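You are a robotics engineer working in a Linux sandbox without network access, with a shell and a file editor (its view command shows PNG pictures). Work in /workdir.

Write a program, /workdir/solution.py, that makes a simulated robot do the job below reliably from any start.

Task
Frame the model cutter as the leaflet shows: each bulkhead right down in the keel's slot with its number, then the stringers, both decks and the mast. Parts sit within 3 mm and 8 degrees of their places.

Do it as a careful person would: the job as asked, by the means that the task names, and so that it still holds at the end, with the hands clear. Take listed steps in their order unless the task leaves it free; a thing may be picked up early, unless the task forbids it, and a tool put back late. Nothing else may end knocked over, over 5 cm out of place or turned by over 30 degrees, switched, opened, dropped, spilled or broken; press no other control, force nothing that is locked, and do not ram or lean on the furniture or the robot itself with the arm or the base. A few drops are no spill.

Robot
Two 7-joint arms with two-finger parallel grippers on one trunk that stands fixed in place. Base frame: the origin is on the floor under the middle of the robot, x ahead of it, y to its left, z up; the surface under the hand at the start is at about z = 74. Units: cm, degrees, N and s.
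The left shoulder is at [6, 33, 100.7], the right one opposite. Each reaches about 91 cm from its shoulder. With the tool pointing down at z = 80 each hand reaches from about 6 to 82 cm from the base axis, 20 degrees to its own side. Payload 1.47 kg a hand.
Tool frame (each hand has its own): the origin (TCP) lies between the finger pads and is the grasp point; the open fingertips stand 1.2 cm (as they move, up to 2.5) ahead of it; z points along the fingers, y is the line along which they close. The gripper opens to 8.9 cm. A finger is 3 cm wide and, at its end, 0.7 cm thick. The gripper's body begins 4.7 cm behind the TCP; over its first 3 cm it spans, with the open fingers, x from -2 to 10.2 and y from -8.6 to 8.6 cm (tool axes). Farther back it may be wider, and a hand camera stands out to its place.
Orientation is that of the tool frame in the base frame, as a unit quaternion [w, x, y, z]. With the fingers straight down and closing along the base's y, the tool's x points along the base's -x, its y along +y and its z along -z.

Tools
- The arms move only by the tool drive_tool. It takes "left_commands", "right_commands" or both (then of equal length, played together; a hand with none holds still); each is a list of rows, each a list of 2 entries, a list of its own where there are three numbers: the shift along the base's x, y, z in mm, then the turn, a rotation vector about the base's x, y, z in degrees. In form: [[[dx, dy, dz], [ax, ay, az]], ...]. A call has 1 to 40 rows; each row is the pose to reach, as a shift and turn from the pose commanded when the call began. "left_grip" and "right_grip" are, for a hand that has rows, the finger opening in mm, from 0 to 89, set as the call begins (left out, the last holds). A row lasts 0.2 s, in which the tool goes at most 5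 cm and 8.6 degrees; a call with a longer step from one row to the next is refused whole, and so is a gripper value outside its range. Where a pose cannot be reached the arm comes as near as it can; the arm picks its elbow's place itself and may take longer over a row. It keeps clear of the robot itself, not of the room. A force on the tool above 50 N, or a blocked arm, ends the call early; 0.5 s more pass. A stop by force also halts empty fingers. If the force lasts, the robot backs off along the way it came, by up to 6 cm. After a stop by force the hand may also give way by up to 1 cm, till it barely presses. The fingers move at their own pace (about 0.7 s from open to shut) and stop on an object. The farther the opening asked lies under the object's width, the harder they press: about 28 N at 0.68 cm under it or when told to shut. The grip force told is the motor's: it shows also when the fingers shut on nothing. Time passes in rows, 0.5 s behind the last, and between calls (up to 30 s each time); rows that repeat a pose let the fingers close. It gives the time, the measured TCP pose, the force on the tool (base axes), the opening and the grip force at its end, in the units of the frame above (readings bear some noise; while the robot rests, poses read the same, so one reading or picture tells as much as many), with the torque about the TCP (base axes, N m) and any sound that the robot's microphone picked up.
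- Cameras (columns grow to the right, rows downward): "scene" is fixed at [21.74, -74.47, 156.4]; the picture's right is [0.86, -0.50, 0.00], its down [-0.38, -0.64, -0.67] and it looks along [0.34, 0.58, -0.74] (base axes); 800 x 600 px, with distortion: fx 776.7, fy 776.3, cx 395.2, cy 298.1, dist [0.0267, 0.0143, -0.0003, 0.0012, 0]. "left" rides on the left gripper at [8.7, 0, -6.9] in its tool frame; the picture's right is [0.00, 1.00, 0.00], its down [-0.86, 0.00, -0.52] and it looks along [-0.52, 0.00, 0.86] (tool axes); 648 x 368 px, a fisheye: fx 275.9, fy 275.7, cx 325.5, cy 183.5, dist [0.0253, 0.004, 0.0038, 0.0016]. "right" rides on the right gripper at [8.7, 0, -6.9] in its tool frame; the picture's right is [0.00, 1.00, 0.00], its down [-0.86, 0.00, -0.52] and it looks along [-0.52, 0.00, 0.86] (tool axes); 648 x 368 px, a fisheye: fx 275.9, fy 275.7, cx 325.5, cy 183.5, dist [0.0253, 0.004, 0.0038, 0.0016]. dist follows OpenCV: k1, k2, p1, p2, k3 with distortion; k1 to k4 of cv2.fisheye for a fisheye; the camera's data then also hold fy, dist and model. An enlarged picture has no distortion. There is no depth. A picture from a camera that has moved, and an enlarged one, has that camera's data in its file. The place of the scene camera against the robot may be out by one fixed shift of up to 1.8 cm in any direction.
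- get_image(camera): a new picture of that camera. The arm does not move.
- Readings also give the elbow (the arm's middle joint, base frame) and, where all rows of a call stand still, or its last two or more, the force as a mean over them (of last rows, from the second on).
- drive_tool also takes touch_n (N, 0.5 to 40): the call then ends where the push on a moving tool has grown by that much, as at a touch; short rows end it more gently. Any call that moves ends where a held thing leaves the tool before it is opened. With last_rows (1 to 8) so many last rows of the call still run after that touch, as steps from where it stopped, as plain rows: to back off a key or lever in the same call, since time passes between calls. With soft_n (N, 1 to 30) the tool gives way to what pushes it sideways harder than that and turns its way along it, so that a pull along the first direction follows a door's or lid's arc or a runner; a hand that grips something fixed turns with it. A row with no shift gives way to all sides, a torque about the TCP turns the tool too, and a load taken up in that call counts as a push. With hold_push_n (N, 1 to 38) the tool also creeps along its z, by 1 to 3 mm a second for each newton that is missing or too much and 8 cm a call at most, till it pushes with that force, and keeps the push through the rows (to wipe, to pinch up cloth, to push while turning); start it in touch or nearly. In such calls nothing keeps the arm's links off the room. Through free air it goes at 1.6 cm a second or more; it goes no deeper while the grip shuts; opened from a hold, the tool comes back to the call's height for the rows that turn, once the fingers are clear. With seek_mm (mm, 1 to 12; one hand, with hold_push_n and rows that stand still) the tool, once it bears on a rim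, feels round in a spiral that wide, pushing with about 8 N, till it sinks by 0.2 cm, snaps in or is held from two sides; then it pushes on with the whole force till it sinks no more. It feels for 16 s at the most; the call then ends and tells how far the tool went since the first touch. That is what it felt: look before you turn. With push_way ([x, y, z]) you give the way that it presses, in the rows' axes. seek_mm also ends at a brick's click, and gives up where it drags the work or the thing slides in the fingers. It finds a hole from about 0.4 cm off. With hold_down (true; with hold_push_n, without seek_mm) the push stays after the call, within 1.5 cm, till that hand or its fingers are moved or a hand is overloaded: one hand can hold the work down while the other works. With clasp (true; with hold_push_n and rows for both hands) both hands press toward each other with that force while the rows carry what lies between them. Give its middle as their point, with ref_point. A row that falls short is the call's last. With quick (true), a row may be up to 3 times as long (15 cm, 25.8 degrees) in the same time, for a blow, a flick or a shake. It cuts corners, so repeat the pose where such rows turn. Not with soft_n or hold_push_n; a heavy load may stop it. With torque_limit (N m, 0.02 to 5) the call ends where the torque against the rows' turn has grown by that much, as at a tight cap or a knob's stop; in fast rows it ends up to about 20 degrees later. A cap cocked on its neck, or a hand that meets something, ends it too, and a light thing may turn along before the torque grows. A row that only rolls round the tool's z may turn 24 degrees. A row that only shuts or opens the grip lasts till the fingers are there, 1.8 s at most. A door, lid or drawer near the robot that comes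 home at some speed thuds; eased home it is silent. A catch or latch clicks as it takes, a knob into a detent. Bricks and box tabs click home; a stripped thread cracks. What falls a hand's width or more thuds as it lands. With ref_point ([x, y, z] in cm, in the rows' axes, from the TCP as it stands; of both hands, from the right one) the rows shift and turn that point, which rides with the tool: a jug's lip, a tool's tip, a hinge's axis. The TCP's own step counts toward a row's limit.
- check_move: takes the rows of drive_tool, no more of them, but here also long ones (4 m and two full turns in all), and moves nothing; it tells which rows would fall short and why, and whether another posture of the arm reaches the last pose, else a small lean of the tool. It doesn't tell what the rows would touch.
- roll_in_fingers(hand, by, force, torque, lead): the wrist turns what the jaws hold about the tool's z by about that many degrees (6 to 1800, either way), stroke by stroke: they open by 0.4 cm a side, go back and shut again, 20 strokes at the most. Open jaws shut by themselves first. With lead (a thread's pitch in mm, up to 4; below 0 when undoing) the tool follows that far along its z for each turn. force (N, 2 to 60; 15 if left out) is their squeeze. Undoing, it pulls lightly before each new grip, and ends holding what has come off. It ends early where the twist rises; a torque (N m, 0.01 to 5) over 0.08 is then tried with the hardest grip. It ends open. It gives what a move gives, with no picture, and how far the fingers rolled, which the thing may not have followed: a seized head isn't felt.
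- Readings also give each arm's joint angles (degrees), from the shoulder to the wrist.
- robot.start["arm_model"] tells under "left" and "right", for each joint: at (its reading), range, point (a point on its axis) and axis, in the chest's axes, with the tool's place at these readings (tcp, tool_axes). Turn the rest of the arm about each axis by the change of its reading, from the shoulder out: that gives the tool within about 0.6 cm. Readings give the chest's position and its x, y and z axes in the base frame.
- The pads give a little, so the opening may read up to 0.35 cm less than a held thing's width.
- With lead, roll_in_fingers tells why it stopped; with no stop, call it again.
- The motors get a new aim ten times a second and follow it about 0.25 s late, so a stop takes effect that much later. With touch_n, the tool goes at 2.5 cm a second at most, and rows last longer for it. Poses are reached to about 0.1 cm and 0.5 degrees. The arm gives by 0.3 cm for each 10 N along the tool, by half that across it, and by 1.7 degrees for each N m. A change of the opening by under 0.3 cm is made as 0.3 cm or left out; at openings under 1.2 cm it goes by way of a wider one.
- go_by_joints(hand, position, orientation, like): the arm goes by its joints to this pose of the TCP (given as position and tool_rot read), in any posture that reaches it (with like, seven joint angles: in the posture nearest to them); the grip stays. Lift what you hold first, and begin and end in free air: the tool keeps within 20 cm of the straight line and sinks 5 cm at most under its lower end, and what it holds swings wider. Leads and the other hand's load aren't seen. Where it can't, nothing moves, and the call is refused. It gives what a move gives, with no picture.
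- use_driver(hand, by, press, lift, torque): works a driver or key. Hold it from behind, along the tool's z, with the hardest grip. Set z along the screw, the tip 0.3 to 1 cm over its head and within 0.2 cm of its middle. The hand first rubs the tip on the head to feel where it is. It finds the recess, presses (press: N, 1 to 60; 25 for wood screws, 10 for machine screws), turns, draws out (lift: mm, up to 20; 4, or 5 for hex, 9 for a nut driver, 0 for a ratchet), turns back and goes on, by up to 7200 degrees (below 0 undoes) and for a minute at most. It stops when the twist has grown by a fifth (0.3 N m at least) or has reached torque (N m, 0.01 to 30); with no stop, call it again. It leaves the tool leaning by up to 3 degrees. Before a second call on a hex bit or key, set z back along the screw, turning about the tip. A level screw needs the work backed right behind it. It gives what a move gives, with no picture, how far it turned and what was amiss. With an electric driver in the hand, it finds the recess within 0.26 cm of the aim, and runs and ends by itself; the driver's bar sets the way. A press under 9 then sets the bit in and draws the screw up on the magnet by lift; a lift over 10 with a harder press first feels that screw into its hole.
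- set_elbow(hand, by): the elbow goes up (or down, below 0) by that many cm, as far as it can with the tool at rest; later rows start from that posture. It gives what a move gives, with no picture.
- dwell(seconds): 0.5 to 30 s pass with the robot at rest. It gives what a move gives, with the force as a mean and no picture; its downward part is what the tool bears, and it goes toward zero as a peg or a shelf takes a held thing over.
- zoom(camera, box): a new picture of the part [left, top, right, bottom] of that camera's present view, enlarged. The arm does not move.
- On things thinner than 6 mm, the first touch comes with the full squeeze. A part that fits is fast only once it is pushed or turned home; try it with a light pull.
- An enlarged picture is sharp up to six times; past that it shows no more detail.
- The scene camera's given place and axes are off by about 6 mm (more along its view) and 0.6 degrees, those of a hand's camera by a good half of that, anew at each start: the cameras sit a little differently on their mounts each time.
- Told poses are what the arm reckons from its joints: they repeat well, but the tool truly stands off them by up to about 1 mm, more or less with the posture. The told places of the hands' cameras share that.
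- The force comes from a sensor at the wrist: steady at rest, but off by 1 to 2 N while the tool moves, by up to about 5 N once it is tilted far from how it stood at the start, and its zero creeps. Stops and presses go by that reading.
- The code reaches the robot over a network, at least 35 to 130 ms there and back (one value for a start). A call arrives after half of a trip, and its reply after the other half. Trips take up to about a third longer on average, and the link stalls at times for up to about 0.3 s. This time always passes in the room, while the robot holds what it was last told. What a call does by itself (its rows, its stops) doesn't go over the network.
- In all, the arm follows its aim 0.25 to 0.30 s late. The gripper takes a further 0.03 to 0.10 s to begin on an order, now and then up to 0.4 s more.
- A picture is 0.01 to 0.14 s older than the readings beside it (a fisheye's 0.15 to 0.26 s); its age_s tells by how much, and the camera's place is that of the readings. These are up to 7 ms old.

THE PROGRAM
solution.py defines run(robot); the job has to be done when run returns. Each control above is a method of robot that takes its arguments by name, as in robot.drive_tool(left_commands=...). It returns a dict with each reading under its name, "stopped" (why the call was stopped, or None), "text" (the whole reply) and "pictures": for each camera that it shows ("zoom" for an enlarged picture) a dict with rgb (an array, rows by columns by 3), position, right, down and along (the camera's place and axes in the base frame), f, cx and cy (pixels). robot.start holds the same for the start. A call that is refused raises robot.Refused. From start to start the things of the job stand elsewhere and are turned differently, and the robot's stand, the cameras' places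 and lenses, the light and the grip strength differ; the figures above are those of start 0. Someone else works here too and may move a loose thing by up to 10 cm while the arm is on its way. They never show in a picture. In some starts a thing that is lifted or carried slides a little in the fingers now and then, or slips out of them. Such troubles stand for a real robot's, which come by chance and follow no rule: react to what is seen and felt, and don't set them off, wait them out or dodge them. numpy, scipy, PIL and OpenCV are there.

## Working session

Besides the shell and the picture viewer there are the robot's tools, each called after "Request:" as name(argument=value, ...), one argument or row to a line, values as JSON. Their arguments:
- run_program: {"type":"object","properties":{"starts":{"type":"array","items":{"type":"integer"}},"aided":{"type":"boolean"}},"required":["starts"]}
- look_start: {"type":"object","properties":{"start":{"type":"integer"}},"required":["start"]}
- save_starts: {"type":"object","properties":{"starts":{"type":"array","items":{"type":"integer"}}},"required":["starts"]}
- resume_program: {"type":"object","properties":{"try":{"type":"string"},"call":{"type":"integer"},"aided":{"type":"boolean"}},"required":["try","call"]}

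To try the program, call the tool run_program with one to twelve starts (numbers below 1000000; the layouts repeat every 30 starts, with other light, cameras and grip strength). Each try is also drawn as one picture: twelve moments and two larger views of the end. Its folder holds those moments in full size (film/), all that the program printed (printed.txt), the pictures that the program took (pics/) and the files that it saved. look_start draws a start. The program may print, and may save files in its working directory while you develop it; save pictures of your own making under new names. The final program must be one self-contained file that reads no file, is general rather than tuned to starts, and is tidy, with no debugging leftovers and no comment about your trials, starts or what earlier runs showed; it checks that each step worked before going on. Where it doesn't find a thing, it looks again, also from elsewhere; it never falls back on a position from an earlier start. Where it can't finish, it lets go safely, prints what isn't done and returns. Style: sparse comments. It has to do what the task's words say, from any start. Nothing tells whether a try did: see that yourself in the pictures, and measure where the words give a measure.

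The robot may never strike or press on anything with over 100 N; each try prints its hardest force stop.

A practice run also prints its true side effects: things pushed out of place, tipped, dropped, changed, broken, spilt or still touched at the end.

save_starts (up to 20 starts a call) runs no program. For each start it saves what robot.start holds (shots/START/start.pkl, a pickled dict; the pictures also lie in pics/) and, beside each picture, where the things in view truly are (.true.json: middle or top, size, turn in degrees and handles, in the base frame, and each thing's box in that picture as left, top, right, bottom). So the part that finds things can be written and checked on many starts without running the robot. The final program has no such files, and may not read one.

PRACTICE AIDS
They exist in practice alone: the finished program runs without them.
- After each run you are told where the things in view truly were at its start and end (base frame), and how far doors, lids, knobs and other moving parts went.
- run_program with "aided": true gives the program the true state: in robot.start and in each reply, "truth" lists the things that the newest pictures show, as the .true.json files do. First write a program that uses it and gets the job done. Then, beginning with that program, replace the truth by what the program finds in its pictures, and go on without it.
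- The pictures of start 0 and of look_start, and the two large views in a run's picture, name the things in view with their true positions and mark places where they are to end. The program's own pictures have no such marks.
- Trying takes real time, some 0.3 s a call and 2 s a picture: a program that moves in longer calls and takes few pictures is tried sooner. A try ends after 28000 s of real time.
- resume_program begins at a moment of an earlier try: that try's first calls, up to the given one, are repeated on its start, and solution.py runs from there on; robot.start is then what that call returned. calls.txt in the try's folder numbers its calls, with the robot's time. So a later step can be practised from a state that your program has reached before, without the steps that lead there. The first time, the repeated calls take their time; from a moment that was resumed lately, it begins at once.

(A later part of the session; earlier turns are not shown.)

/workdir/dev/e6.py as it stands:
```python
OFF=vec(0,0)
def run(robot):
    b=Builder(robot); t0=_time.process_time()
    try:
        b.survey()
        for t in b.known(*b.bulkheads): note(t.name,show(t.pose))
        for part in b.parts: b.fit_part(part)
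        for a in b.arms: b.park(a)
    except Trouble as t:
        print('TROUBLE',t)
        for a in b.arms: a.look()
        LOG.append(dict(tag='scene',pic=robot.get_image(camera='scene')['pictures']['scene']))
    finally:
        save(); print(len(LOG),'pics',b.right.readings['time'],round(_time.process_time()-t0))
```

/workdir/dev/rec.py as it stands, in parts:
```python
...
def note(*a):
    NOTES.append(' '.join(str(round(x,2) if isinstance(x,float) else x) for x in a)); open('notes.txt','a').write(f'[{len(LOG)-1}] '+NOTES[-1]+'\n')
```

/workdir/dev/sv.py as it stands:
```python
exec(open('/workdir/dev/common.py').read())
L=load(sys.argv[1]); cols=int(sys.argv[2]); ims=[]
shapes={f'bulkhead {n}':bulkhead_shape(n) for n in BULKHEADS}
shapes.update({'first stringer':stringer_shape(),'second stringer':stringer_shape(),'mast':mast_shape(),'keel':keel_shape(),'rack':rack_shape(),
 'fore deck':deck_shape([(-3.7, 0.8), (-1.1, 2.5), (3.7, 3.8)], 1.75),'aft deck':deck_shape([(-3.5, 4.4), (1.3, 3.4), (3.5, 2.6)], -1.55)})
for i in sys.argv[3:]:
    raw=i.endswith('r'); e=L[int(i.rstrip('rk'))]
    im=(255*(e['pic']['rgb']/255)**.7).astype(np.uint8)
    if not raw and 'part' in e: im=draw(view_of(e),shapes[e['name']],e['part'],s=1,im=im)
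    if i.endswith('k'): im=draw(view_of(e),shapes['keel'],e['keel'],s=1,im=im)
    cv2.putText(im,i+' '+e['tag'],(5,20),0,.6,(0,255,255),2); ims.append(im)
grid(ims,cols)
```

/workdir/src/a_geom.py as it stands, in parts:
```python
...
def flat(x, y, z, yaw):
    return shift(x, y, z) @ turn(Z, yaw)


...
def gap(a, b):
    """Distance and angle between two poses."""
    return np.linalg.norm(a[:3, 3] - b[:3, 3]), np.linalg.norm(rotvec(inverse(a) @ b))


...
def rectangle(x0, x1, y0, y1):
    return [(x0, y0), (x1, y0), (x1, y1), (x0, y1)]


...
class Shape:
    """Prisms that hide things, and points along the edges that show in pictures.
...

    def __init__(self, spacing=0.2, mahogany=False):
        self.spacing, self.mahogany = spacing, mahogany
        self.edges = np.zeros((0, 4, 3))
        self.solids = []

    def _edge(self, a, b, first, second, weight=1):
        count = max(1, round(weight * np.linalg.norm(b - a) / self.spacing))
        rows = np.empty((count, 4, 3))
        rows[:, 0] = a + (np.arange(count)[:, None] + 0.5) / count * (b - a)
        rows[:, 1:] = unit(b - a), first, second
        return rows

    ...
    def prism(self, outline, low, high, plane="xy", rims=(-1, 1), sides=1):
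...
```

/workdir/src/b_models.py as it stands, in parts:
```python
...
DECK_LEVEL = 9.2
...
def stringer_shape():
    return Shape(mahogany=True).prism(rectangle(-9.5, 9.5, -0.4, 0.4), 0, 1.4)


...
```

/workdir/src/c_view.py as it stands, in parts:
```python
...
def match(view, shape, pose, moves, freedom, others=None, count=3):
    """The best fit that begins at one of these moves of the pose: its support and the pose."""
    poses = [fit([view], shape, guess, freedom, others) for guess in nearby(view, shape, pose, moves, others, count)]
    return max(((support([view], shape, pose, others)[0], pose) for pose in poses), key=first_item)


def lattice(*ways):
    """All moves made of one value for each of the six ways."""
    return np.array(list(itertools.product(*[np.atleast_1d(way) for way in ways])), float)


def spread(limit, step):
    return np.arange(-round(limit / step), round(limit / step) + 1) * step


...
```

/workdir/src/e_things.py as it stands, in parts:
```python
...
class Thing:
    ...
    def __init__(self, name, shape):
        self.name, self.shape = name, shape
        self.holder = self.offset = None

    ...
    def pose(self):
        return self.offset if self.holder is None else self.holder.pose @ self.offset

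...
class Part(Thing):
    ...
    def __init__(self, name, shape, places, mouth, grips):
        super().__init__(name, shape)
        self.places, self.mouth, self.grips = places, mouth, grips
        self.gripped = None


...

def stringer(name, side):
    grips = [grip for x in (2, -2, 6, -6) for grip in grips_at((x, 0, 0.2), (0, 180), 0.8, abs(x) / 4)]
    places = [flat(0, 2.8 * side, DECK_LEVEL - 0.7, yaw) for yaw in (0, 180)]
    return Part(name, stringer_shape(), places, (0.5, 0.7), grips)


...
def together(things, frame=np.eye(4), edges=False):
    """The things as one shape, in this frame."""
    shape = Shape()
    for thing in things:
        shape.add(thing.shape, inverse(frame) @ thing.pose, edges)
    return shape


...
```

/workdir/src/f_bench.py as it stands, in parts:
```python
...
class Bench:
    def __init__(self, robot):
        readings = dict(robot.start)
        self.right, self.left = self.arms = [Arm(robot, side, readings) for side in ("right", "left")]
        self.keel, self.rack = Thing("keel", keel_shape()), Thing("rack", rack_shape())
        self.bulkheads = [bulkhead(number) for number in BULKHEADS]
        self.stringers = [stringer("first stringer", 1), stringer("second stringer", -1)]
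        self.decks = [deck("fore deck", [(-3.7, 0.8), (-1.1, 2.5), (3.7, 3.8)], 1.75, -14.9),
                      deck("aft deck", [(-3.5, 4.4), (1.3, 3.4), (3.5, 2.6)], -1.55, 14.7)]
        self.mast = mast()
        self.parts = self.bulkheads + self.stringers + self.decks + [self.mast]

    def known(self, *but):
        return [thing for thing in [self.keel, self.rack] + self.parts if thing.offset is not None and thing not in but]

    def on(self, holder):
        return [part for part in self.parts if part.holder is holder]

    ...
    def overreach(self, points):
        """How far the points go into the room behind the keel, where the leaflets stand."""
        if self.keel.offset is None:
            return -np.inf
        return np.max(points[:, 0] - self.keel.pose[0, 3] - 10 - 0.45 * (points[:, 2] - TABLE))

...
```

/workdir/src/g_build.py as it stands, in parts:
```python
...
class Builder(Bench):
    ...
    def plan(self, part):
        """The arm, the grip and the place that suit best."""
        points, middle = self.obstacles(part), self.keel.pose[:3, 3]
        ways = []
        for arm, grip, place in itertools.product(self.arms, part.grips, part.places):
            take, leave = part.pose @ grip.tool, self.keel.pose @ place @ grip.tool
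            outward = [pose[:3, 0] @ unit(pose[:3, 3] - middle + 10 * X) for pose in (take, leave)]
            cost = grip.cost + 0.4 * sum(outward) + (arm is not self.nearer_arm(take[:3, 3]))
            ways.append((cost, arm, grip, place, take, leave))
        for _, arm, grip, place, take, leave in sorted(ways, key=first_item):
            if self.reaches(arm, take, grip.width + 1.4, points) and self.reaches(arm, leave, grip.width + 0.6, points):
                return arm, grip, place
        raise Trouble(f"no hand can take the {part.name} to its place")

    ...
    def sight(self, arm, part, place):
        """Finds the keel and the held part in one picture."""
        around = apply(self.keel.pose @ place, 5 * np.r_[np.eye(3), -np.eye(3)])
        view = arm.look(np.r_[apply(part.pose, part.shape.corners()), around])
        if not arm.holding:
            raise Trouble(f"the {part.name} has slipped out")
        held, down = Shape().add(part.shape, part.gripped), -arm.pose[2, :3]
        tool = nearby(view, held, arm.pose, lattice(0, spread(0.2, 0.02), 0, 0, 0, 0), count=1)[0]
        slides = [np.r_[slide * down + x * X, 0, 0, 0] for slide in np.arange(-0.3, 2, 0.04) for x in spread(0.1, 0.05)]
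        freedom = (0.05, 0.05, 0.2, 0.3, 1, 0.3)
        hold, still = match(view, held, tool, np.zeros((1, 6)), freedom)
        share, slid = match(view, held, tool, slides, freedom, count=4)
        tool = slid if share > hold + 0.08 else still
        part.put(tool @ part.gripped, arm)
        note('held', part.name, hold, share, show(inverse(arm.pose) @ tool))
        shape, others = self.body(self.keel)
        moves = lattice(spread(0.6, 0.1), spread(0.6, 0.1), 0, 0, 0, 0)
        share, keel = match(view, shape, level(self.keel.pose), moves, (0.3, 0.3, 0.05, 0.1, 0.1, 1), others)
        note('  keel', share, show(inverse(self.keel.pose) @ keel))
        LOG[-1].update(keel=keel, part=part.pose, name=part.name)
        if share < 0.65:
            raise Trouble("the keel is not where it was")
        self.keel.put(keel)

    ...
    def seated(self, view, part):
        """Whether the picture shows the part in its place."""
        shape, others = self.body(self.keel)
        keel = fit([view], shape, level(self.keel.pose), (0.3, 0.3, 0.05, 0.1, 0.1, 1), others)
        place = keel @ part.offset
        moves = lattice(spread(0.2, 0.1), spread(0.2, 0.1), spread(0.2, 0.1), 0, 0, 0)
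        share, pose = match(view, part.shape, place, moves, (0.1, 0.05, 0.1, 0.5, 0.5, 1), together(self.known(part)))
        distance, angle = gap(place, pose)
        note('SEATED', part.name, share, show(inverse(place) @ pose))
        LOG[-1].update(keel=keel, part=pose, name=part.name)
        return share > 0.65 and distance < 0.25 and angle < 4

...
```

Request:
run_program(
  starts=[16,24],
)

```text
start 16: the program ran to its end; ended at 200 s after 124 calls; force stops 0; side effects: none; picture: runs/013_start16/film.png
truly, at the start (base frame, cm): cutter keel middle [51.6, -16.7, 78.6], turned -88.0 degrees; number one bulkhead middle [25.9, -14.5, 77.6], turned -92.0 degrees; number two bulkhead middle [35.5, -14.9, 78.1], turned -92.0 degrees; number three bulkhead middle [31.1, -2.9, 78.0], turned -92.0 degrees; number four bulkhead middle [30.3, -26.5, 78.0], turned -92.0 degrees; number five bulkhead middle [35.1, -26.7, 78.0], turned -92.0 degrees; number six bulkhead middle [26.3, -2.8, 78.0], turned -92.0 degrees; number seven bulkhead middle [35.8, -3.1, 77.9], turned -92.0 degrees; number eight bulkhead middle [25.5, -26.3, 78.1], turned -92.0 degrees; number nine bulkhead middle [30.7, -14.7, 77.5], turned -92.0 degrees; stringer middle [42.0, 17.0, 74.7], turned -11.0 degrees; stringer middle [49.4, -44.2, 74.7], turned 0.0 degrees; pointed fore deck middle [26.5, 12.4, 74.9], turned -174.0 degrees; blunt aft deck middle [27.0, -41.2, 74.9], turned -97.0 degrees; wooden mast middle [34.8, -33.8, 82.3], turned 88.0 degrees; mast middle [39.4, 24.8, 80.5], turned -90.0 degrees
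truly, at the end (base frame, cm): cutter keel middle [51.6, -16.7, 78.6], turned -88.0 degrees; number one bulkhead middle [51.0, -0.7, 80.4], turned -178.0 degrees; number two bulkhead middle [33.1, -14.7, 78.4], turned -92.0 degrees; number three bulkhead middle [31.0, -2.9, 78.0], turned -92.0 degrees; number four bulkhead middle [30.3, -26.5, 78.0], turned -92.0 degrees; number five bulkhead middle [35.1, -26.7, 78.0], turned -92.0 degrees; number six bulkhead middle [26.2, -2.8, 78.0], turned -92.0 degrees; number seven bulkhead middle [35.8, -3.1, 77.9], turned -92.0 degrees; number eight bulkhead middle [25.5, -26.3, 78.1], turned -92.0 degrees; number nine bulkhead middle [30.5, -14.7, 77.6], turned -92.0 degrees; stringer middle [42.0, 17.0, 74.7], turned -11.0 degrees; stringer middle [49.4, -44.2, 74.7], turned 0.0 degrees; pointed fore deck middle [26.5, 12.4, 74.9], turned -174.0 degrees; blunt aft deck middle [27.0, -41.2, 74.9], turned -97.0 degrees; wooden mast middle [34.8, -33.9, 82.3], turned 88.0 degrees; bulkhead rack middle [30.6, -16.2, 75.7], turned -92.0 degrees
TROUBLE the bulkhead 2 was not lifted: stopped in row 9 (right hand): the held thing left the tool; the commanded pose is now the measured one
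44 pics 199.3 49

start 24: the program ran to its end; ended at 540 s after 279 calls; force stops 0; side effects: none; picture: runs/013_start24/film.png
truly, at the start (base frame, cm): cutter keel middle [66.6, -12.2, 78.6], turned -90.0 degrees; number one bulkhead middle [44.7, -9.8, 77.6], turned -97.0 degrees; number two bulkhead middle [54.2, -11.0, 78.1], turned -97.0 degrees; number three bulkhead middle [50.9, 1.3, 78.0], turned -97.0 degrees; number four bulkhead middle [48.0, -22.1, 78.0], turned -97.0 degrees; number five bulkhead middle [52.7, -22.7, 78.0], turned -97.0 degrees; number six bulkhead middle [46.1, 1.9, 78.0], turned -97.0 degrees; number seven bulkhead middle [55.7, 0.7, 77.9], turned -97.0 degrees; number eight bulkhead middle [43.2, -21.5, 78.1], turned -97.0 degrees; number nine bulkhead middle [49.4, -10.4, 77.5], turned -97.0 degrees; stringer middle [74.6, 19.6, 74.7], turned -48.0 degrees; stringer middle [74.9, -39.2, 74.7], turned 16.0 degrees; pointed fore deck middle [46.8, 20.3, 74.9], turned 26.0 degrees; blunt aft deck middle [45.9, -38.7, 74.9], turned 28.0 degrees; wooden mast middle [51.8, -29.8, 82.3], turned 83.0 degrees; mast middle [54.4, 29.8, 80.5], turned -90.0 degrees
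truly, at the end (base frame, cm): cutter keel middle [66.6, -12.2, 78.6], turned -90.0 degrees; number one bulkhead middle [66.5, 3.8, 80.4], turned -179.0 degrees; number two bulkhead middle [66.5, -0.2, 80.4], turned -180.0 degrees; number three bulkhead middle [66.6, -4.2, 80.0], turned -180.0 degrees; number four bulkhead middle [66.6, -8.2, 80.0], turned 0.0 degrees; number five bulkhead middle [66.6, -12.2, 80.0], turned 1.0 degrees; number six bulkhead middle [66.7, -16.2, 80.0], turned -179.0 degrees; number seven bulkhead middle [66.7, -20.2, 80.0], turned 1.0 degrees; number eight bulkhead middle [66.7, -24.2, 80.5], turned -180.0 degrees; number nine bulkhead middle [66.7, -28.2, 80.4], turned 0.0 degrees; stringer middle [74.6, 19.6, 74.7], turned -48.0 degrees; stringer middle [74.9, -39.2, 74.7], turned 16.0 degrees; pointed fore deck middle [46.8, 20.3, 74.9], turned 26.0 degrees; blunt aft deck middle [45.9, -38.7, 74.9], turned 28.0 degrees; wooden mast middle [51.8, -29.8, 82.3], turned 83.0 degrees; cutter leaflet middle [90.1, -12.3, 87.3], turned -99.0 degrees
TROUBLE no hand can take the first stringer to its place
68 pics 538.8 37
```

```bash
cd /workdir && cut -c1-150 runs/013_start16/notes.txt | tail -12;  cut -c1-130 runs/013_start24/notes.txt | grep -v 'keel \|locate\|grip'; python dev/sv.py 013_start16 3 -3 -1
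```

```text
[35] PLAN bulkhead 1 right 0.0 -178
[36] locate bulkhead 1 0.86 [-0.02  0.    0.    0.    0.08  0.07]
[36] grip None 0.48 [-0.01 -0.03  0.01  0.16  0.08  0.  ] [ 0.1 -0.6  0.3]
[37] held bulkhead 1 0.87 0.88 [ 0.01  0.02 -0.01  0.03  0.14 -0.03]
[37]   keel 0.98 [ 0.01 -0.06  0.   -0.01 -0.02  0.01]
[38] held bulkhead 1 0.93 0.93 [ 0.02  0.01 -0.01 -0.01  0.06  0.02]
[38]   keel 0.99 [ 0.   -0.01 -0.   -0.01 -0.01  0.02]
[38]   push [0. 0.] [-0.04 -0.02  0.02 -0.04  0.07 -0.07] [-0.2 -0.2  1.1] stopped in row 36 (right hand): the force on the tool change
[39] SEATED bulkhead 1 1.0 [-0.   -0.02  0.02  0.01  0.02 -0.04]
[39] PLAN bulkhead 2 right 0.0 -178
[40] locate bulkhead 2 0.97 [-0.04 -0.01  0.01 -0.    0.05  0.06]
[40] grip None 0.48 [-0.02  0.    0.01  0.    0.22 -0.09] [ 0.5 -0.4  0.8]
[24] rack [ 49.48 -10.37  74.    -0.    -0.   -97.12]
[24] first stringer [ 74.81  19.71  74.     0.     0.   131.75]
[24] second stringer [ 74.88 -39.23  74.     0.     0.    15.93]
[24] fore deck [46.97 20.35 74.    0.    0.   25.47]
[24] aft deck [ 45.86 -38.58  74.     0.     0.    28.14]
[24] mast [ 51.89 -29.82  74.8   -0.    -0.   -97.12]
[24] PLAN bulkhead 1 left 0.0 -180
[30] held bulkhead 1 0.88 0.8 [ 0.01 -0.04  0.01 -0.    0.3   0.  ]
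[31] held bulkhead 1 0.78 0.76 [ 0.   -0.03  0.01  0.02  0.29 -0.02]
[31]   push [0. 0.] [-0.03  0.01 -0.02 -0.11 -0.19  0.15] [-0.5  0.4  1. ] stopped in row 36 (left hand): the force on the tool ch
[32] SEATED bulkhead 1 0.99 [ 0.08 -0.    0.21 -0.    0.1   0.41]
[32] PLAN bulkhead 2 right 0.0 -179
[34] held bulkhead 2 0.5 0.9 [0.03 0.03 0.51 0.09 0.17 0.11]
[35] held bulkhead 2 0.56 0.9 [0.05 0.03 0.49 0.01 0.18 0.06]
[35]   push [0. 0.] [-0.01 -0.02  0.01  0.24 -0.1   0.3 ] [0.3 0.  0.3] stopped in row 11 (right hand): the force on the tool chan
[36] SEATED bulkhead 2 0.88 [-0.01  0.    0.   -0.04  0.04  0.03]
[36] PLAN bulkhead 3 right 0.0 -180
[38] held bulkhead 3 0.8 0.8 [0.   0.03 0.01 0.05 0.24 0.18]
[39] held bulkhead 3 0.77 0.75 [0.01 0.03 0.   0.06 0.19 0.16]
[39]   push [0. 0.] [-0.02 -0.02  0.    0.07 -0.12  0.08] [-0.2 -0.3  1.1] stopped in row 12 (right hand): the force on the tool c
[40] SEATED bulkhead 3 0.84 [-0.01 -0.01  0.   -0.01  0.06  0.01]
[40] PLAN bulkhead 4 right 1.5 -180
[42] held bulkhead 4 0.72 0.73 [-0.02  0.02 -0.03  0.06  0.03  0.18]
[43] held bulkhead 4 0.72 0.72 [-0.02  0.02 -0.04 -0.01  0.12  0.16]
[43]   push [0. 0.] [-0.    0.02  0.01  0.02 -0.07  0.07] [ 0.4 -0.3  0.7] stopped in row 12 (right hand): the force on the tool c
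[44] SEATED bulkhead 4 0.84 [ 0.05  0.01 -0.04  0.03 -0.21 -0.02]
[44] PLAN bulkhead 5 right 1.5 -180
[46] held bulkhead 5 0.64 0.61 [-0.01  0.02 -0.    0.09  0.24  0.2 ]
[47] held bulkhead 5 0.72 0.69 [-0.02  0.02 -0.   -0.    0.17  0.16]
[47]   push [0. 0.] [-0.05  0.03  0.01  0.11 -0.14  0.19] [ 0.4 -0.2  0.3] stopped in row 12 (right hand): the force on the tool c
[48] SEATED bulkhead 5 0.83 [-0.    0.01  0.   -0.   -0.05  0.11]
[48] PLAN bulkhead 6 right 0.0 -180
[50] held bulkhead 6 0.74 0.77 [ 0.01  0.03 -0.01  0.09 -0.05  0.21]
[51] held bulkhead 6 0.81 0.81 [ 0.    0.03 -0.01  0.09  0.04  0.16]
[51]   push [0. 0.] [-0.02  0.01  0.01  0.2  -0.05  0.18] [ 0.1 -0.4  0.6] stopped in row 12 (right hand): the force on the tool c
[52] SEATED bulkhead 6 0.84 [-0.02  0.01  0.    0.21 -0.01  0.15]
[52] PLAN bulkhead 7 right 0.0 0
[54] held bulkhead 7 0.78 0.78 [ 0.    0.02  0.01  0.14 -0.01  0.13]
[55] held bulkhead 7 0.79 0.8 [ 0.    0.02  0.    0.15 -0.03  0.09]
[55]   push [0. 0.] [-0.01 -0.02 -0.01  0.12  0.17  0.23] [ 0.3 -0.7  0.6] stopped in row 11 (right hand): the force on the tool c
[56] SEATED bulkhead 7 0.88 [ 0.01 -0.02  0.01  0.1   0.07  0.09]
[56] PLAN bulkhead 8 right 0.0 0
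[58] held bulkhead 8 0.76 0.87 [-0.05  0.02  0.31  0.09 -0.03  0.11]
[59] held bulkhead 8 0.63 0.92 [-0.05  0.02  0.31  0.14 -0.02  0.11]
[59]   push [0. 0.] [ 0.    0.02  0.01 -0.33 -0.04 -0.12] [-0.1 -0.5  0.4] stopped in row 9 (right hand): the force on the tool ch
[60] SEATED bulkhead 8 0.98 [-0.01 -0.01  0.   -0.04 -0.05 -0.11]
[60] PLAN bulkhead 9 right 0.0 0
[62] held bulkhead 9 0.87 0.83 [-0.01  0.02  0.01  0.17 -0.1   0.1 ]
[63] held bulkhead 9 0.96 0.96 [-0.01  0.02  0.01  0.15 -0.07  0.13]
[63]   push [0. 0.] [ 0.   -0.01  0.01  0.23  0.07 -0.24] [ 0.  -0.2  0.8] stopped in row 35 (right hand): the force on the tool c
[64] SEATED bulkhead 9 0.91 [ 0.01 -0.02  0.01  0.01  0.05 -0.3 ]
```

View /workdir/dev/m.png

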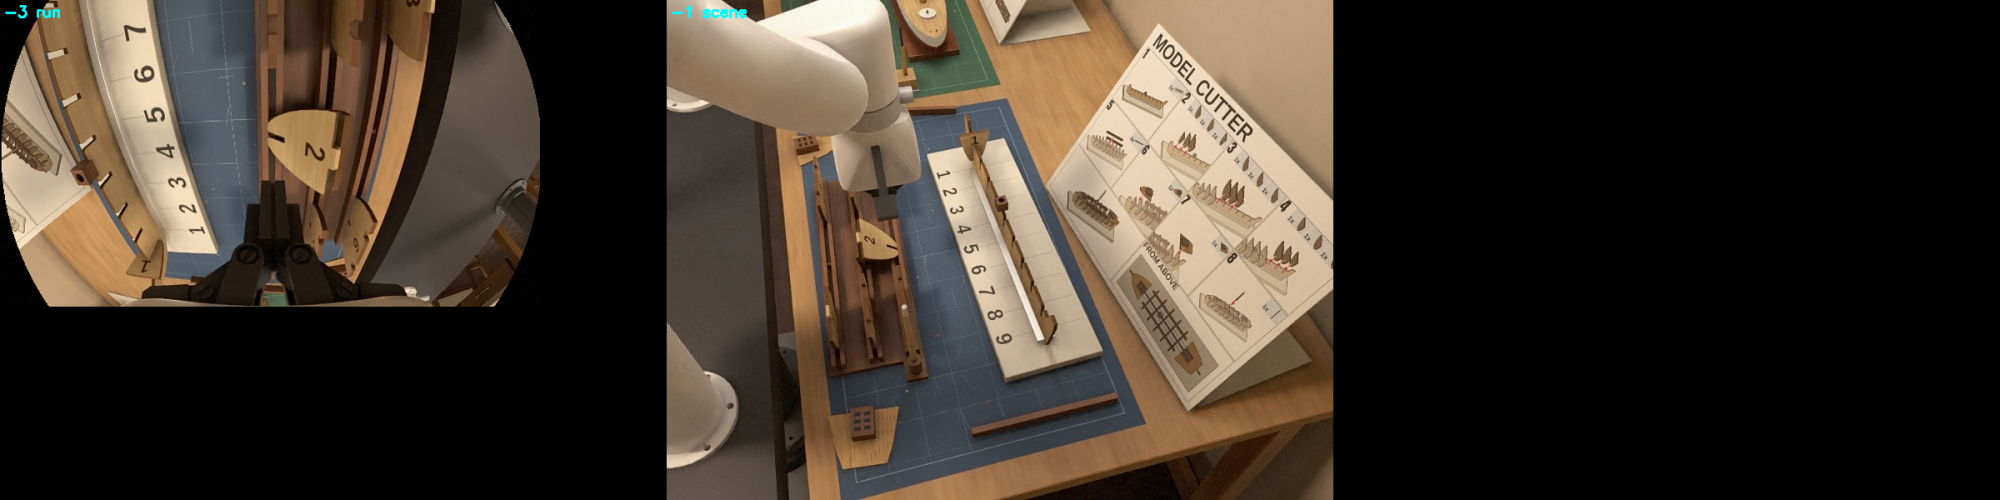

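```bash
cd /workdir && python - <<'E'
p='src/a_geom.py'; s=open(p).read()
s=s.replace('''    def __init__(self, spacing=0.2, mahogany=False):
        self.spacing, self.mahogany = spacing, mahogany''','''    def __init__(self, spacing=0.2, least=1, mahogany=False):
        self.spacing, self.least, self.mahogany = spacing, least, mahogany''')
s=s.replace("count = max(1, round(weight","count = max(self.least, round(weight")
open(p,'w').write(s)
p='src/b_models.py'; s=open(p).read()
s=s.replace("Shape(mahogany=True).prism(rectangle(-9.5","Shape(0.35, 10, mahogany=True).prism(rectangle(-9.5")
open(p,'w').write(s)
p='src/e_things.py'; s=open(p).read()
s=s.replace("def stringer(name, side):","def stringer(name):").replace("[flat(0, 2.8 * side, DECK_LEVEL - 0.7, yaw) for yaw in (0, 180)]","[flat(0, y, DECK_LEVEL - 0.7, yaw) for y in (2.8, -2.8) for yaw in (0, 180)]")
open(p,'w').write(s)
p='src/f_bench.py'; s=open(p).read()
s=s.replace('stringer("first stringer", 1), stringer("second stringer", -1)','stringer("first stringer"), stringer("second stringer")').replace("self.keel.pose[0, 3] - 10 -","self.keel.pose[0, 3] - 12 -")
open(p,'w').write(s)
p='src/g_build.py'; s=open(p).read()
s=s.replace('''        ways = []
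        for arm, grip, place in itertools.product(self.arms, part.grips, part.places):''','''        taken = [other.offset for other in self.on(self.keel) if other is not part]
        places = [place for place in part.places if all(gap(place, other)[0] > 1 for other in taken)]
        ways = []
        for arm, grip, place in itertools.product(self.arms, part.grips, places):''')
s=s.replace('''        share, pose = match(view, part.shape, place, moves, (0.1, 0.05, 0.1, 0.5, 0.5, 1), together(self.known(part)))
''','''        share, pose = settle(view, part.shape, place, moves, (0.05, 0.05, 0.05, 0.5, 0.5, 1), together(self.known(part)))
''').replace("lattice(spread(0.2, 0.1), spread(0.2, 0.1), spread(0.2, 0.1), 0, 0, 0)","lattice(spread(0.6, 0.05), spread(0.1, 0.05), np.arange(0, 0.8, 0.1), 0, 0, 0)")
s=s.replace('''        freedom = (0.05, 0.05, 0.2, 0.3, 1, 0.3)
        hold, still = match(view, held, tool, np.zeros((1, 6)), freedom)
        share, slid = match(view, held, tool, slides, freedom, count=4)
        tool = slid if share > hold + 0.08 else still
''','''        share, tool = settle(view, held, tool, slides, (0.05, 0.05, 0.2, 0.3, 1, 0.3))
''').replace("note('held', part.name, hold, share,","note('held', part.name, share,")
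open(p,'w').write(s)
p='src/c_view.py'; s=open(p).read()
s=s.replace('''def lattice(*ways):''','''def settle(view, shape, pose, moves, freedom, others=None):
    """Like `match`, but it leaves the given pose only for a clearly better one."""
    still = match(view, shape, pose, np.zeros((1, 6)), freedom, others)
    moved = match(view, shape, pose, moves, freedom, others, 4)
    return moved if moved[0] > still[0] + 0.06 else still


def lattice(*ways):''')
open(p,'w').write(s)
E
cat src/*.py dev/rec.py dev/e6.py > solution.py; python -c "import ast;ast.parse(open('solution.py').read())"
```

```text
(no output)
```

Request:
run_program(
  starts=[0,1,2,3,4,5,6,7],
)

```text
start 0: the program ran to its end; ended at 567 s after 302 calls; force stops 0; side effects: none; picture: runs/014_start0/film.png
truly, at the start (base frame, cm): cutter keel middle [56.5, -9.3, 78.6], turned -95.0 degrees; number one bulkhead middle [32.6, -10.3, 77.6], turned -97.0 degrees; number two bulkhead middle [42.1, -11.4, 78.1], turned -97.0 degrees; number three bulkhead middle [38.7, 0.9, 78.0], turned -97.0 degrees; number four bulkhead middle [36.0, -22.5, 78.0], turned -97.0 degrees; number five bulkhead middle [40.8, -23.1, 78.0], turned -97.0 degrees; number six bulkhead middle [34.0, 1.5, 78.0], turned -97.0 degrees; number seven bulkhead middle [43.5, 0.3, 77.9], turned -97.0 degrees; number eight bulkhead middle [31.2, -22.0, 78.1], turned -97.0 degrees; number nine bulkhead middle [37.4, -10.8, 77.5], turned -97.0 degrees; stringer middle [49.3, 19.6, 74.7], turned -17.0 degrees; stringer middle [73.3, -37.1, 74.7], turned -24.0 degrees; pointed fore deck middle [33.3, 14.0, 74.9], turned -19.0 degrees; blunt aft deck middle [42.2, -39.5, 74.9], turned -123.0 degrees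; wooden mast middle [39.9, -30.2, 82.3], turned 83.0 degrees; bulkhead rack middle [37.2, -12.3, 75.7], turned -97.0 degrees
truly, at the end (base frame, cm): cutter keel middle [56.5, -9.3, 78.6], turned -95.0 degrees; number one bulkhead middle [58.0, 6.6, 80.4], turned -6.0 degrees; number two bulkhead middle [57.6, 2.7, 80.4], turned -5.0 degrees; number three bulkhead middle [57.2, -1.3, 80.0], turned 175.0 degrees; number four bulkhead middle [56.9, -5.3, 80.0], turned -5.0 degrees; number five bulkhead middle [56.5, -9.3, 80.0], turned -5.0 degrees; number six bulkhead middle [56.1, -13.3, 80.0], turned 175.0 degrees; number seven bulkhead middle [55.7, -17.3, 80.1], turned 175.0 degrees; number eight bulkhead middle [55.4, -21.2, 80.5], turned -6.0 degrees; number nine bulkhead middle [55.0, -25.2, 80.4], turned -6.0 degrees; stringer middle [53.7, -9.1, 83.2], turned -95.0 degrees; stringer middle [73.3, -37.1, 74.7], turned -24.0 degrees; pointed fore deck middle [33.3, 14.0, 74.9], turned -19.0 degrees; blunt aft deck middle [42.2, -39.5, 74.9], turned -123.0 degrees; wooden mast middle [39.9, -30.2, 82.3], turned 83.0 degrees; bulkhead rack middle [37.2, -12.3, 75.7], turned -97.0 degrees
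TROUBLE no hand can take the second stringer to its place
76 pics 566.5 35

start 1: the program ran to its end; ended at 704 s after 371 calls; force stops 0; side effects: none; picture: runs/014_start1/film.png
truly, at the start (base frame, cm): cutter keel middle [62.5, -15.5, 78.6], turned -95.0 degrees; number one bulkhead middle [40.0, -15.7, 77.6], turned -90.0 degrees; number two bulkhead middle [49.6, -15.7, 78.1], turned -90.0 degrees; number three bulkhead middle [44.8, -3.9, 78.0], turned -90.0 degrees; number four bulkhead middle [44.8, -27.5, 78.0], turned -90.0 degrees; number five bulkhead middle [49.6, -27.5, 78.0], turned -90.0 degrees; number six bulkhead middle [40.0, -3.9, 78.0], turned -90.0 degrees; number seven bulkhead middle [49.6, -3.9, 77.9], turned -90.0 degrees; number eight bulkhead middle [40.0, -27.5, 78.1], turned -90.0 degrees; number nine bulkhead middle [44.8, -15.7, 77.5], turned -90.0 degrees; stringer middle [70.4, 17.5, 74.7], turned 175.0 degrees; stringer middle [64.4, -46.2, 74.7], turned -16.0 degrees; pointed fore deck middle [38.6, 10.2, 74.9], turned 36.0 degrees; blunt aft deck middle [39.4, -42.8, 74.9], turned -6.0 degrees; wooden mast middle [49.6, -34.7, 82.3], turned 90.0 degrees; mast middle [49.4, 24.8, 80.5], turned -90.0 degrees
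truly, at the end (base frame, cm): cutter keel middle [62.5, -15.5, 78.6], turned -95.0 degrees; number one bulkhead middle [64.0, 0.4, 80.4], turned -5.0 degrees; number two bulkhead middle [63.7, -3.6, 80.4], turned -5.0 degrees; number three bulkhead middle [63.3, -7.5, 80.0], turned 175.0 degrees; number four bulkhead middle [62.9, -11.5, 80.0], turned -5.0 degrees; number five bulkhead middle [62.6, -15.5, 80.0], turned -5.0 degrees; number six bulkhead middle [62.2, -19.5, 80.0], turned 175.0 degrees; number seven bulkhead middle [61.8, -23.5, 80.0], turned 175.0 degrees; number eight bulkhead middle [61.5, -27.5, 80.5], turned 175.0 degrees; number nine bulkhead middle [61.1, -31.4, 80.4], turned 175.0 degrees; stringer middle [59.8, -15.3, 83.2], turned 85.0 degrees; stringer middle [65.3, -15.8, 83.2], turned -95.0 degrees; pointed fore deck middle [64.0, -0.7, 84.1], turned -95.0 degrees; blunt aft deck middle [61.2, -30.2, 84.1], turned -95.0 degrees; wooden mast middle [62.7, -13.5, 88.5], turned 171.0 degrees; funnel middle [41.3, 47.7, 76.7], turned 90.0 degrees
81 pics 704.2 39

start 2: the program ran to its end; ended at 428 s after 226 calls; force stops 0; side effects: ct frame8 is still touched; picture: runs/014_start2/film.png
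truly, at the start (base frame, cm): cutter keel middle [53.2, -13.7, 78.6], turned -91.0 degrees; number one bulkhead middle [27.5, -13.4, 77.6], turned -102.0 degrees; number two bulkhead middle [36.9, -15.3, 78.1], turned -102.0 degrees; number three bulkhead middle [34.6, -2.8, 78.0], turned -102.0 degrees; number four bulkhead middle [29.8, -25.9, 78.0], turned -102.0 degrees; number five bulkhead middle [34.5, -26.9, 78.0], turned -102.0 degrees; number six bulkhead middle [29.9, -1.8, 78.0], turned -102.0 degrees; number seven bulkhead middle [39.3, -3.8, 77.9], turned -102.0 degrees; number eight bulkhead middle [25.1, -24.9, 78.1], turned -102.0 degrees; number nine bulkhead middle [32.2, -14.4, 77.5], turned -102.0 degrees; stringer middle [58.4, 17.7, 74.7], turned -40.0 degrees; stringer middle [46.6, -42.7, 74.7], turned 19.0 degrees; pointed fore deck middle [30.6, 16.2, 74.9], turned -61.0 degrees; blunt aft deck middle [28.4, -44.2, 74.9], turned 122.0 degrees; wooden mast middle [33.0, -33.9, 82.3], turned 78.0 degrees; mast middle [39.4, 24.8, 80.5], turned -90.0 degrees
truly, at the end (base frame, cm): cutter keel middle [53.2, -13.7, 78.6], turned -91.0 degrees; number one bulkhead middle [53.6, 2.3, 80.4], turned -1.0 degrees; number two bulkhead middle [53.5, -1.8, 80.4], turned -1.0 degrees; number three bulkhead middle [53.4, -5.7, 80.0], turned 179.0 degrees; number four bulkhead middle [53.3, -9.7, 80.0], turned -2.0 degrees; number five bulkhead middle [53.2, -13.7, 80.0], turned -2.0 degrees; number six bulkhead middle [53.1, -17.7, 80.0], turned 179.0 degrees; number seven bulkhead middle [53.0, -21.8, 80.0], turned 178.0 degrees; number eight bulkhead middle [25.0, -25.0, 86.1], turned -102.0 degrees; number nine bulkhead middle [32.1, -14.4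, 77.5], turned -102.0 degrees; stringer middle [58.4, 17.7, 74.7], turned -40.0 degrees; stringer middle [46.6, -42.7, 74.7], turned 19.0 degrees; pointed fore deck middle [30.6, 16.2, 74.9], turned -61.0 degrees; blunt aft deck middle [28.4, -44.2, 74.9], turned 122.0 degrees; wooden mast middle [33.0, -33.9, 82.3], turned 78.0 degrees; bulkhead rack middle [31.8, -15.8, 75.7], turned -102.0 degrees
TROUBLE there is no free way for the arm
57 pics 427.7 28

start 3: the program ran to its end; ended at 71 s after 51 calls; force stops 0; side effects: none; picture: runs/014_start3/film.png
truly, at the start (base frame, cm): cutter keel middle [63.9, -22.2, 78.6], turned -90.0 degrees; number one bulkhead middle [38.2, -19.5, 77.6], turned -79.0 degrees; number two bulkhead middle [47.6, -17.5, 78.1], turned -79.0 degrees; number three bulkhead middle [40.5, -6.9, 78.0], turned -79.0 degrees; number four bulkhead middle [45.2, -30.1, 78.0], turned -79.0 degrees; number five bulkhead middle [49.9, -29.1, 78.0], turned -79.0 degrees; number six bulkhead middle [35.8, -7.9, 78.0], turned -79.0 degrees; number seven bulkhead middle [45.2, -6.0, 77.9], turned -79.0 degrees; number eight bulkhead middle [40.5, -31.0, 78.1], turned -79.0 degrees; number nine bulkhead middle [42.9, -18.5, 77.5], turned -79.0 degrees; stringer middle [73.2, 6.6, 74.7], turned 164.0 degrees; stringer middle [55.9, -49.4, 74.7], turned -161.0 degrees; pointed fore deck middle [49.4, 7.4, 74.9], turned 111.0 degrees; blunt aft deck middle [40.5, -46.1, 74.9], turned 176.0 degrees; wooden mast middle [51.4, -36.2, 82.3], turned 101.0 degrees; mast middle [49.4, 19.8, 80.5], turned -90.0 degrees
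truly, at the end (base frame, cm): cutter keel middle [63.9, -22.2, 78.6], turned -90.0 degrees; number one bulkhead middle [38.2, -19.5, 77.6], turned -79.0 degrees; number two bulkhead middle [47.6, -17.5, 78.1], turned -79.0 degrees; number three bulkhead middle [40.5, -6.9, 78.0], turned -79.0 degrees; number four bulkhead middle [45.2, -30.1, 78.0], turned -79.0 degrees; number five bulkhead middle [49.9, -29.1, 78.0], turned -79.0 degrees; number six bulkhead middle [35.8, -7.9, 78.0], turned -79.0 degrees; number seven bulkhead middle [45.2, -6.0, 77.9], turned -79.0 degrees; number eight bulkhead middle [40.5, -31.0, 78.1], turned -79.0 degrees; number nine bulkhead middle [42.9, -18.5, 77.5], turned -79.0 degrees; stringer middle [73.2, 6.6, 74.7], turned 164.0 degrees; stringer middle [55.9, -49.4, 74.7], turned -161.0 degrees; pointed fore deck middle [49.4, 7.4, 74.9], turned 111.0 degrees; blunt aft deck middle [40.5, -46.1, 74.9], turned 176.0 degrees; wooden mast middle [51.4, -36.2, 82.3], turned 101.0 degrees; bulkhead rack middle [43.2, -19.9, 75.7], turned -79.0 degrees
TROUBLE the bulkhead 1 is not where it was
20 pics 70.5 15

start 4: the program ran to its end; ended at 390 s after 238 calls; force stops 0; side effects: ct frame5 is still touched; picture: runs/014_start4/film.png
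truly, at the start (base frame, cm): cutter keel middle [57.0, -16.6, 78.6], turned -87.0 degrees; number one bulkhead middle [30.3, -15.2, 77.6], turned -87.0 degrees; number two bulkhead middle [39.9, -14.6, 78.1], turned -87.0 degrees; number three bulkhead middle [34.4, -3.1, 78.0], turned -87.0 degrees; number four bulkhead middle [35.8, -26.7, 78.0], turned -87.0 degrees; number five bulkhead middle [40.5, -26.4, 78.0], turned -87.0 degrees; number six bulkhead middle [29.6, -3.4, 78.0], turned -87.0 degrees; number seven bulkhead middle [39.2, -2.8, 77.9], turned -87.0 degrees; number eight bulkhead middle [31.0, -26.9, 78.1], turned -87.0 degrees; number nine bulkhead middle [35.1, -14.9, 77.5], turned -87.0 degrees; stringer middle [68.0, 9.5, 74.7], turned 12.0 degrees; stringer middle [62.5, -43.0, 74.7], turned -179.0 degrees; pointed fore deck middle [43.9, 13.6, 74.9], turned 89.0 degrees; blunt aft deck middle [36.2, -45.4, 74.9], turned 126.0 degrees; wooden mast middle [41.0, -33.6, 82.3], turned 93.0 degrees; mast middle [44.4, 24.8, 80.5], turned -90.0 degrees
truly, at the end (base frame, cm): cutter keel middle [56.9, -16.7, 78.6], turned -87.0 degrees; number one bulkhead middle [56.2, -0.7, 80.4], turned -177.0 degrees; number two bulkhead middle [56.4, -4.7, 80.4], turned -177.0 degrees; number three bulkhead middle [56.6, -8.7, 80.0], turned -178.0 degrees; number four bulkhead middle [56.7, -12.7, 80.0], turned 2.0 degrees; number five bulkhead middle [56.6, -16.8, 82.3], turned 3.0 degrees; number six bulkhead middle [29.6, -3.4, 78.0], turned -87.0 degrees; number seven bulkhead middle [39.1, -2.8, 77.9], turned -87.0 degrees; number eight bulkhead middle [30.9, -27.0, 78.1], turned -87.0 degrees; number nine bulkhead middle [35.0, -14.9, 77.5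], turned -87.0 degrees; stringer middle [68.0, 9.5, 74.7], turned 12.0 degrees; stringer middle [62.5, -43.0, 74.7], turned -179.0 degrees; pointed fore deck middle [43.9, 13.6, 74.9], turned 89.0 degrees; blunt aft deck middle [36.2, -45.4, 74.9], turned 126.0 degrees; wooden mast middle [40.9, -33.6, 82.3], turned 93.0 degrees; bulkhead rack middle [35.1, -16.3, 75.7], turned -87.0 degrees
TROUBLE the bulkhead 5 does not go in
68 pics 389.5 31

start 5: the program ran to its end; ended at 685 s after 359 calls; force stops 0; side effects: none; picture: runs/014_start5/film.png
truly, at the start (base frame, cm): cutter keel middle [56.0, -10.9, 78.6], turned -92.0 degrees; number one bulkhead middle [31.4, -4.1, 77.6], turned -99.0 degrees; number two bulkhead middle [40.9, -5.6, 78.1], turned -99.0 degrees; number three bulkhead middle [38.0, 6.8, 78.0], turned -99.0 degrees; number four bulkhead middle [34.3, -16.5, 78.0], turned -99.0 degrees; number five bulkhead middle [39.0, -17.2, 78.0], turned -99.0 degrees; number six bulkhead middle [33.2, 7.6, 78.0], turned -99.0 degrees; number seven bulkhead middle [42.7, 6.1, 77.9], turned -99.0 degrees; number eight bulkhead middle [29.6, -15.7, 78.1], turned -99.0 degrees; number nine bulkhead middle [36.1, -4.8, 77.5], turned -99.0 degrees; stringer middle [58.6, 17.2, 74.7], turned -17.0 degrees; stringer middle [64.4, -40.7, 74.7], turned 169.0 degrees; pointed fore deck middle [41.9, 20.7, 74.9], turned -145.0 degrees; blunt aft deck middle [37.3, -35.8, 74.9], turned -59.0 degrees; wooden mast middle [37.9, -24.3, 82.3], turned 81.0 degrees; mast middle [44.4, 29.8, 80.5], turned -90.0 degrees
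truly, at the end (base frame, cm): cutter keel middle [56.0, -10.9, 78.6], turned -92.0 degrees; number one bulkhead middle [56.5, 5.1, 80.4], turned 178.0 degrees; number two bulkhead middle [56.4, 1.1, 80.4], turned 178.0 degrees; number three bulkhead middle [56.3, -2.9, 80.0], turned 178.0 degrees; number four bulkhead middle [56.2, -6.9, 80.0], turned -2.0 degrees; number five bulkhead middle [56.1, -10.9, 80.0], turned -2.0 degrees; number six bulkhead middle [55.9, -14.9, 80.0], turned 178.0 degrees; number seven bulkhead middle [55.8, -18.9, 80.0], turned 178.0 degrees; number eight bulkhead middle [55.7, -22.9, 80.5], turned 178.0 degrees; number nine bulkhead middle [55.6, -26.9, 80.4], turned -1.0 degrees; stringer middle [58.9, -11.0, 83.2], turned -92.0 degrees; stringer middle [53.3, -10.7, 83.2], turned 88.0 degrees; pointed fore deck middle [56.5, 4.0, 84.1], turned -92.0 degrees; blunt aft deck middle [55.7, -25.6, 84.1], turned -92.0 degrees; wooden mast middle [56.1, -8.9, 88.5], turned -178.0 degrees; funnel middle [36.3, 52.7, 76.7], turned 90.0 degrees
77 pics 684.7 32

start 6: the program ran to its end; ended at 87 s after 58 calls; force stops 0; side effects: none; picture: runs/014_start6/film.png
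truly, at the start (base frame, cm): cutter keel middle [61.8, -15.8, 78.6], turned -90.0 degrees; number one bulkhead middle [37.3, -14.1, 77.6], turned -85.0 degrees; number two bulkhead middle [46.9, -13.3, 78.1], turned -85.0 degrees; number three bulkhead middle [41.1, -2.0, 78.0], turned -85.0 degrees; number four bulkhead middle [43.1, -25.5, 78.0], turned -85.0 degrees; number five bulkhead middle [47.9, -25.1, 78.0], turned -85.0 degrees; number six bulkhead middle [36.3, -2.4, 78.0], turned -85.0 degrees; number seven bulkhead middle [45.9, -1.6, 77.9], turned -85.0 degrees; number eight bulkhead middle [38.3, -25.9, 78.1], turned -85.0 degrees; number nine bulkhead middle [42.1, -13.7, 77.5], turned -85.0 degrees; stringer middle [57.4, 14.5, 74.7], turned -155.0 degrees; stringer middle [60.5, -45.6, 74.7], turned -149.0 degrees; pointed fore deck middle [41.4, 14.6, 74.9], turned 0.0 degrees; blunt aft deck middle [44.5, -42.9, 74.9], turned -109.0 degrees; wooden mast middle [48.5, -32.2, 82.3], turned 95.0 degrees; bulkhead rack middle [42.2, -15.2, 75.7], turned -85.0 degrees
truly, at the end (base frame, cm): cutter keel middle [61.8, -15.8, 78.6], turned -90.0 degrees; number one bulkhead middle [37.3, -14.1, 77.6], turned -85.0 degrees; number two bulkhead middle [46.9, -13.3, 78.1], turned -85.0 degrees; number three bulkhead middle [41.1, -2.0, 78.0], turned -85.0 degrees; number four bulkhead middle [43.1, -25.5, 78.0], turned -85.0 degrees; number five bulkhead middle [47.9, -25.1, 78.0], turned -85.0 degrees; number six bulkhead middle [36.3, -2.4, 78.0], turned -85.0 degrees; number seven bulkhead middle [45.9, -1.6, 77.9], turned -85.0 degrees; number eight bulkhead middle [38.3, -25.9, 78.1], turned -85.0 degrees; number nine bulkhead middle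 [42.1, -13.7, 77.5], turned -85.0 degrees; stringer middle [57.4, 14.5, 74.7], turned -155.0 degrees; stringer middle [60.5, -45.6, 74.7], turned -149.0 degrees; pointed fore deck middle [41.4, 14.6, 74.9], turned 0.0 degrees; blunt aft deck middle [44.5, -42.9, 74.9], turned -109.0 degrees; wooden mast middle [48.5, -32.2, 82.3], turned 95.0 degrees; bulkhead rack middle [42.2, -15.2, 75.7], turned -85.0 degrees
TROUBLE cannot tell the bulkheads apart
20 pics 85.0 20

start 7: the program ran to its end; ended at 189 s after 111 calls; force stops 0; side effects: none; picture: runs/014_start7/film.png
truly, at the start (base frame, cm): cutter keel middle [57.8, -21.6, 78.6], turned -90.0 degrees; number one bulkhead middle [34.8, -20.8, 77.6], turned -91.0 degrees; number two bulkhead middle [44.4, -21.0, 78.1], turned -91.0 degrees; number three bulkhead middle [39.9, -9.1, 78.0], turned -91.0 degrees; number four bulkhead middle [39.4, -32.7, 78.0], turned -91.0 degrees; number five bulkhead middle [44.2, -32.8, 78.0], turned -91.0 degrees; number six bulkhead middle [35.1, -9.0, 78.0], turned -91.0 degrees; number seven bulkhead middle [44.7, -9.2, 77.9], turned -91.0 degrees; number eight bulkhead middle [34.6, -32.6, 78.1], turned -91.0 degrees; number nine bulkhead middle [39.6, -20.9, 77.5], turned -91.0 degrees; stringer middle [53.2, 11.3, 74.7], turned 169.0 degrees; stringer middle [63.9, -47.1, 74.7], turned 9.0 degrees; pointed fore deck middle [35.3, 4.6, 74.9], turned 28.0 degrees; blunt aft deck middle [37.6, -52.3, 74.9], turned -82.0 degrees; wooden mast middle [44.0, -40.0, 82.3], turned 89.0 degrees; mast middle [44.4, 19.8, 80.5], turned -90.0 degrees
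truly, at the end (base frame, cm): cutter keel middle [57.8, -21.6, 78.6], turned -90.0 degrees; number one bulkhead middle [58.0, -5.6, 80.4], turned 179.0 degrees; number two bulkhead middle [58.0, -9.7, 80.4], turned 180.0 degrees; number three bulkhead middle [57.4, -13.6, 81.7], turned 180.0 degrees; number four bulkhead middle [39.4, -32.7, 78.0], turned -91.0 degrees; number five bulkhead middle [44.2, -32.8, 78.0], turned -91.0 degrees; number six bulkhead middle [35.1, -9.0, 78.0], turned -91.0 degrees; number seven bulkhead middle [44.7, -9.2, 77.9], turned -91.0 degrees; number eight bulkhead middle [34.6, -32.6, 78.1], turned -91.0 degrees; number nine bulkhead middle [39.6, -20.9, 77.5], turned -91.0 degrees; stringer middle [53.2, 11.3, 74.7], turned 169.0 degrees; stringer middle [63.9, -47.1, 74.7], turned 9.0 degrees; pointed fore deck middle [35.3, 4.6, 74.9], turned 28.0 degrees; blunt aft deck middle [37.6, -52.3, 74.9], turned -82.0 degrees; wooden mast middle [44.0, -40.0, 82.3], turned 89.0 degrees; cutter leaflet middle [79.8, -11.6, 87.3], turned -90.0 degrees
TROUBLE the right arm was stopped on its way: stopped (right hand): the held thing left the tool; the commanded pose is now the measured one
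36 pics 188.7 20
```

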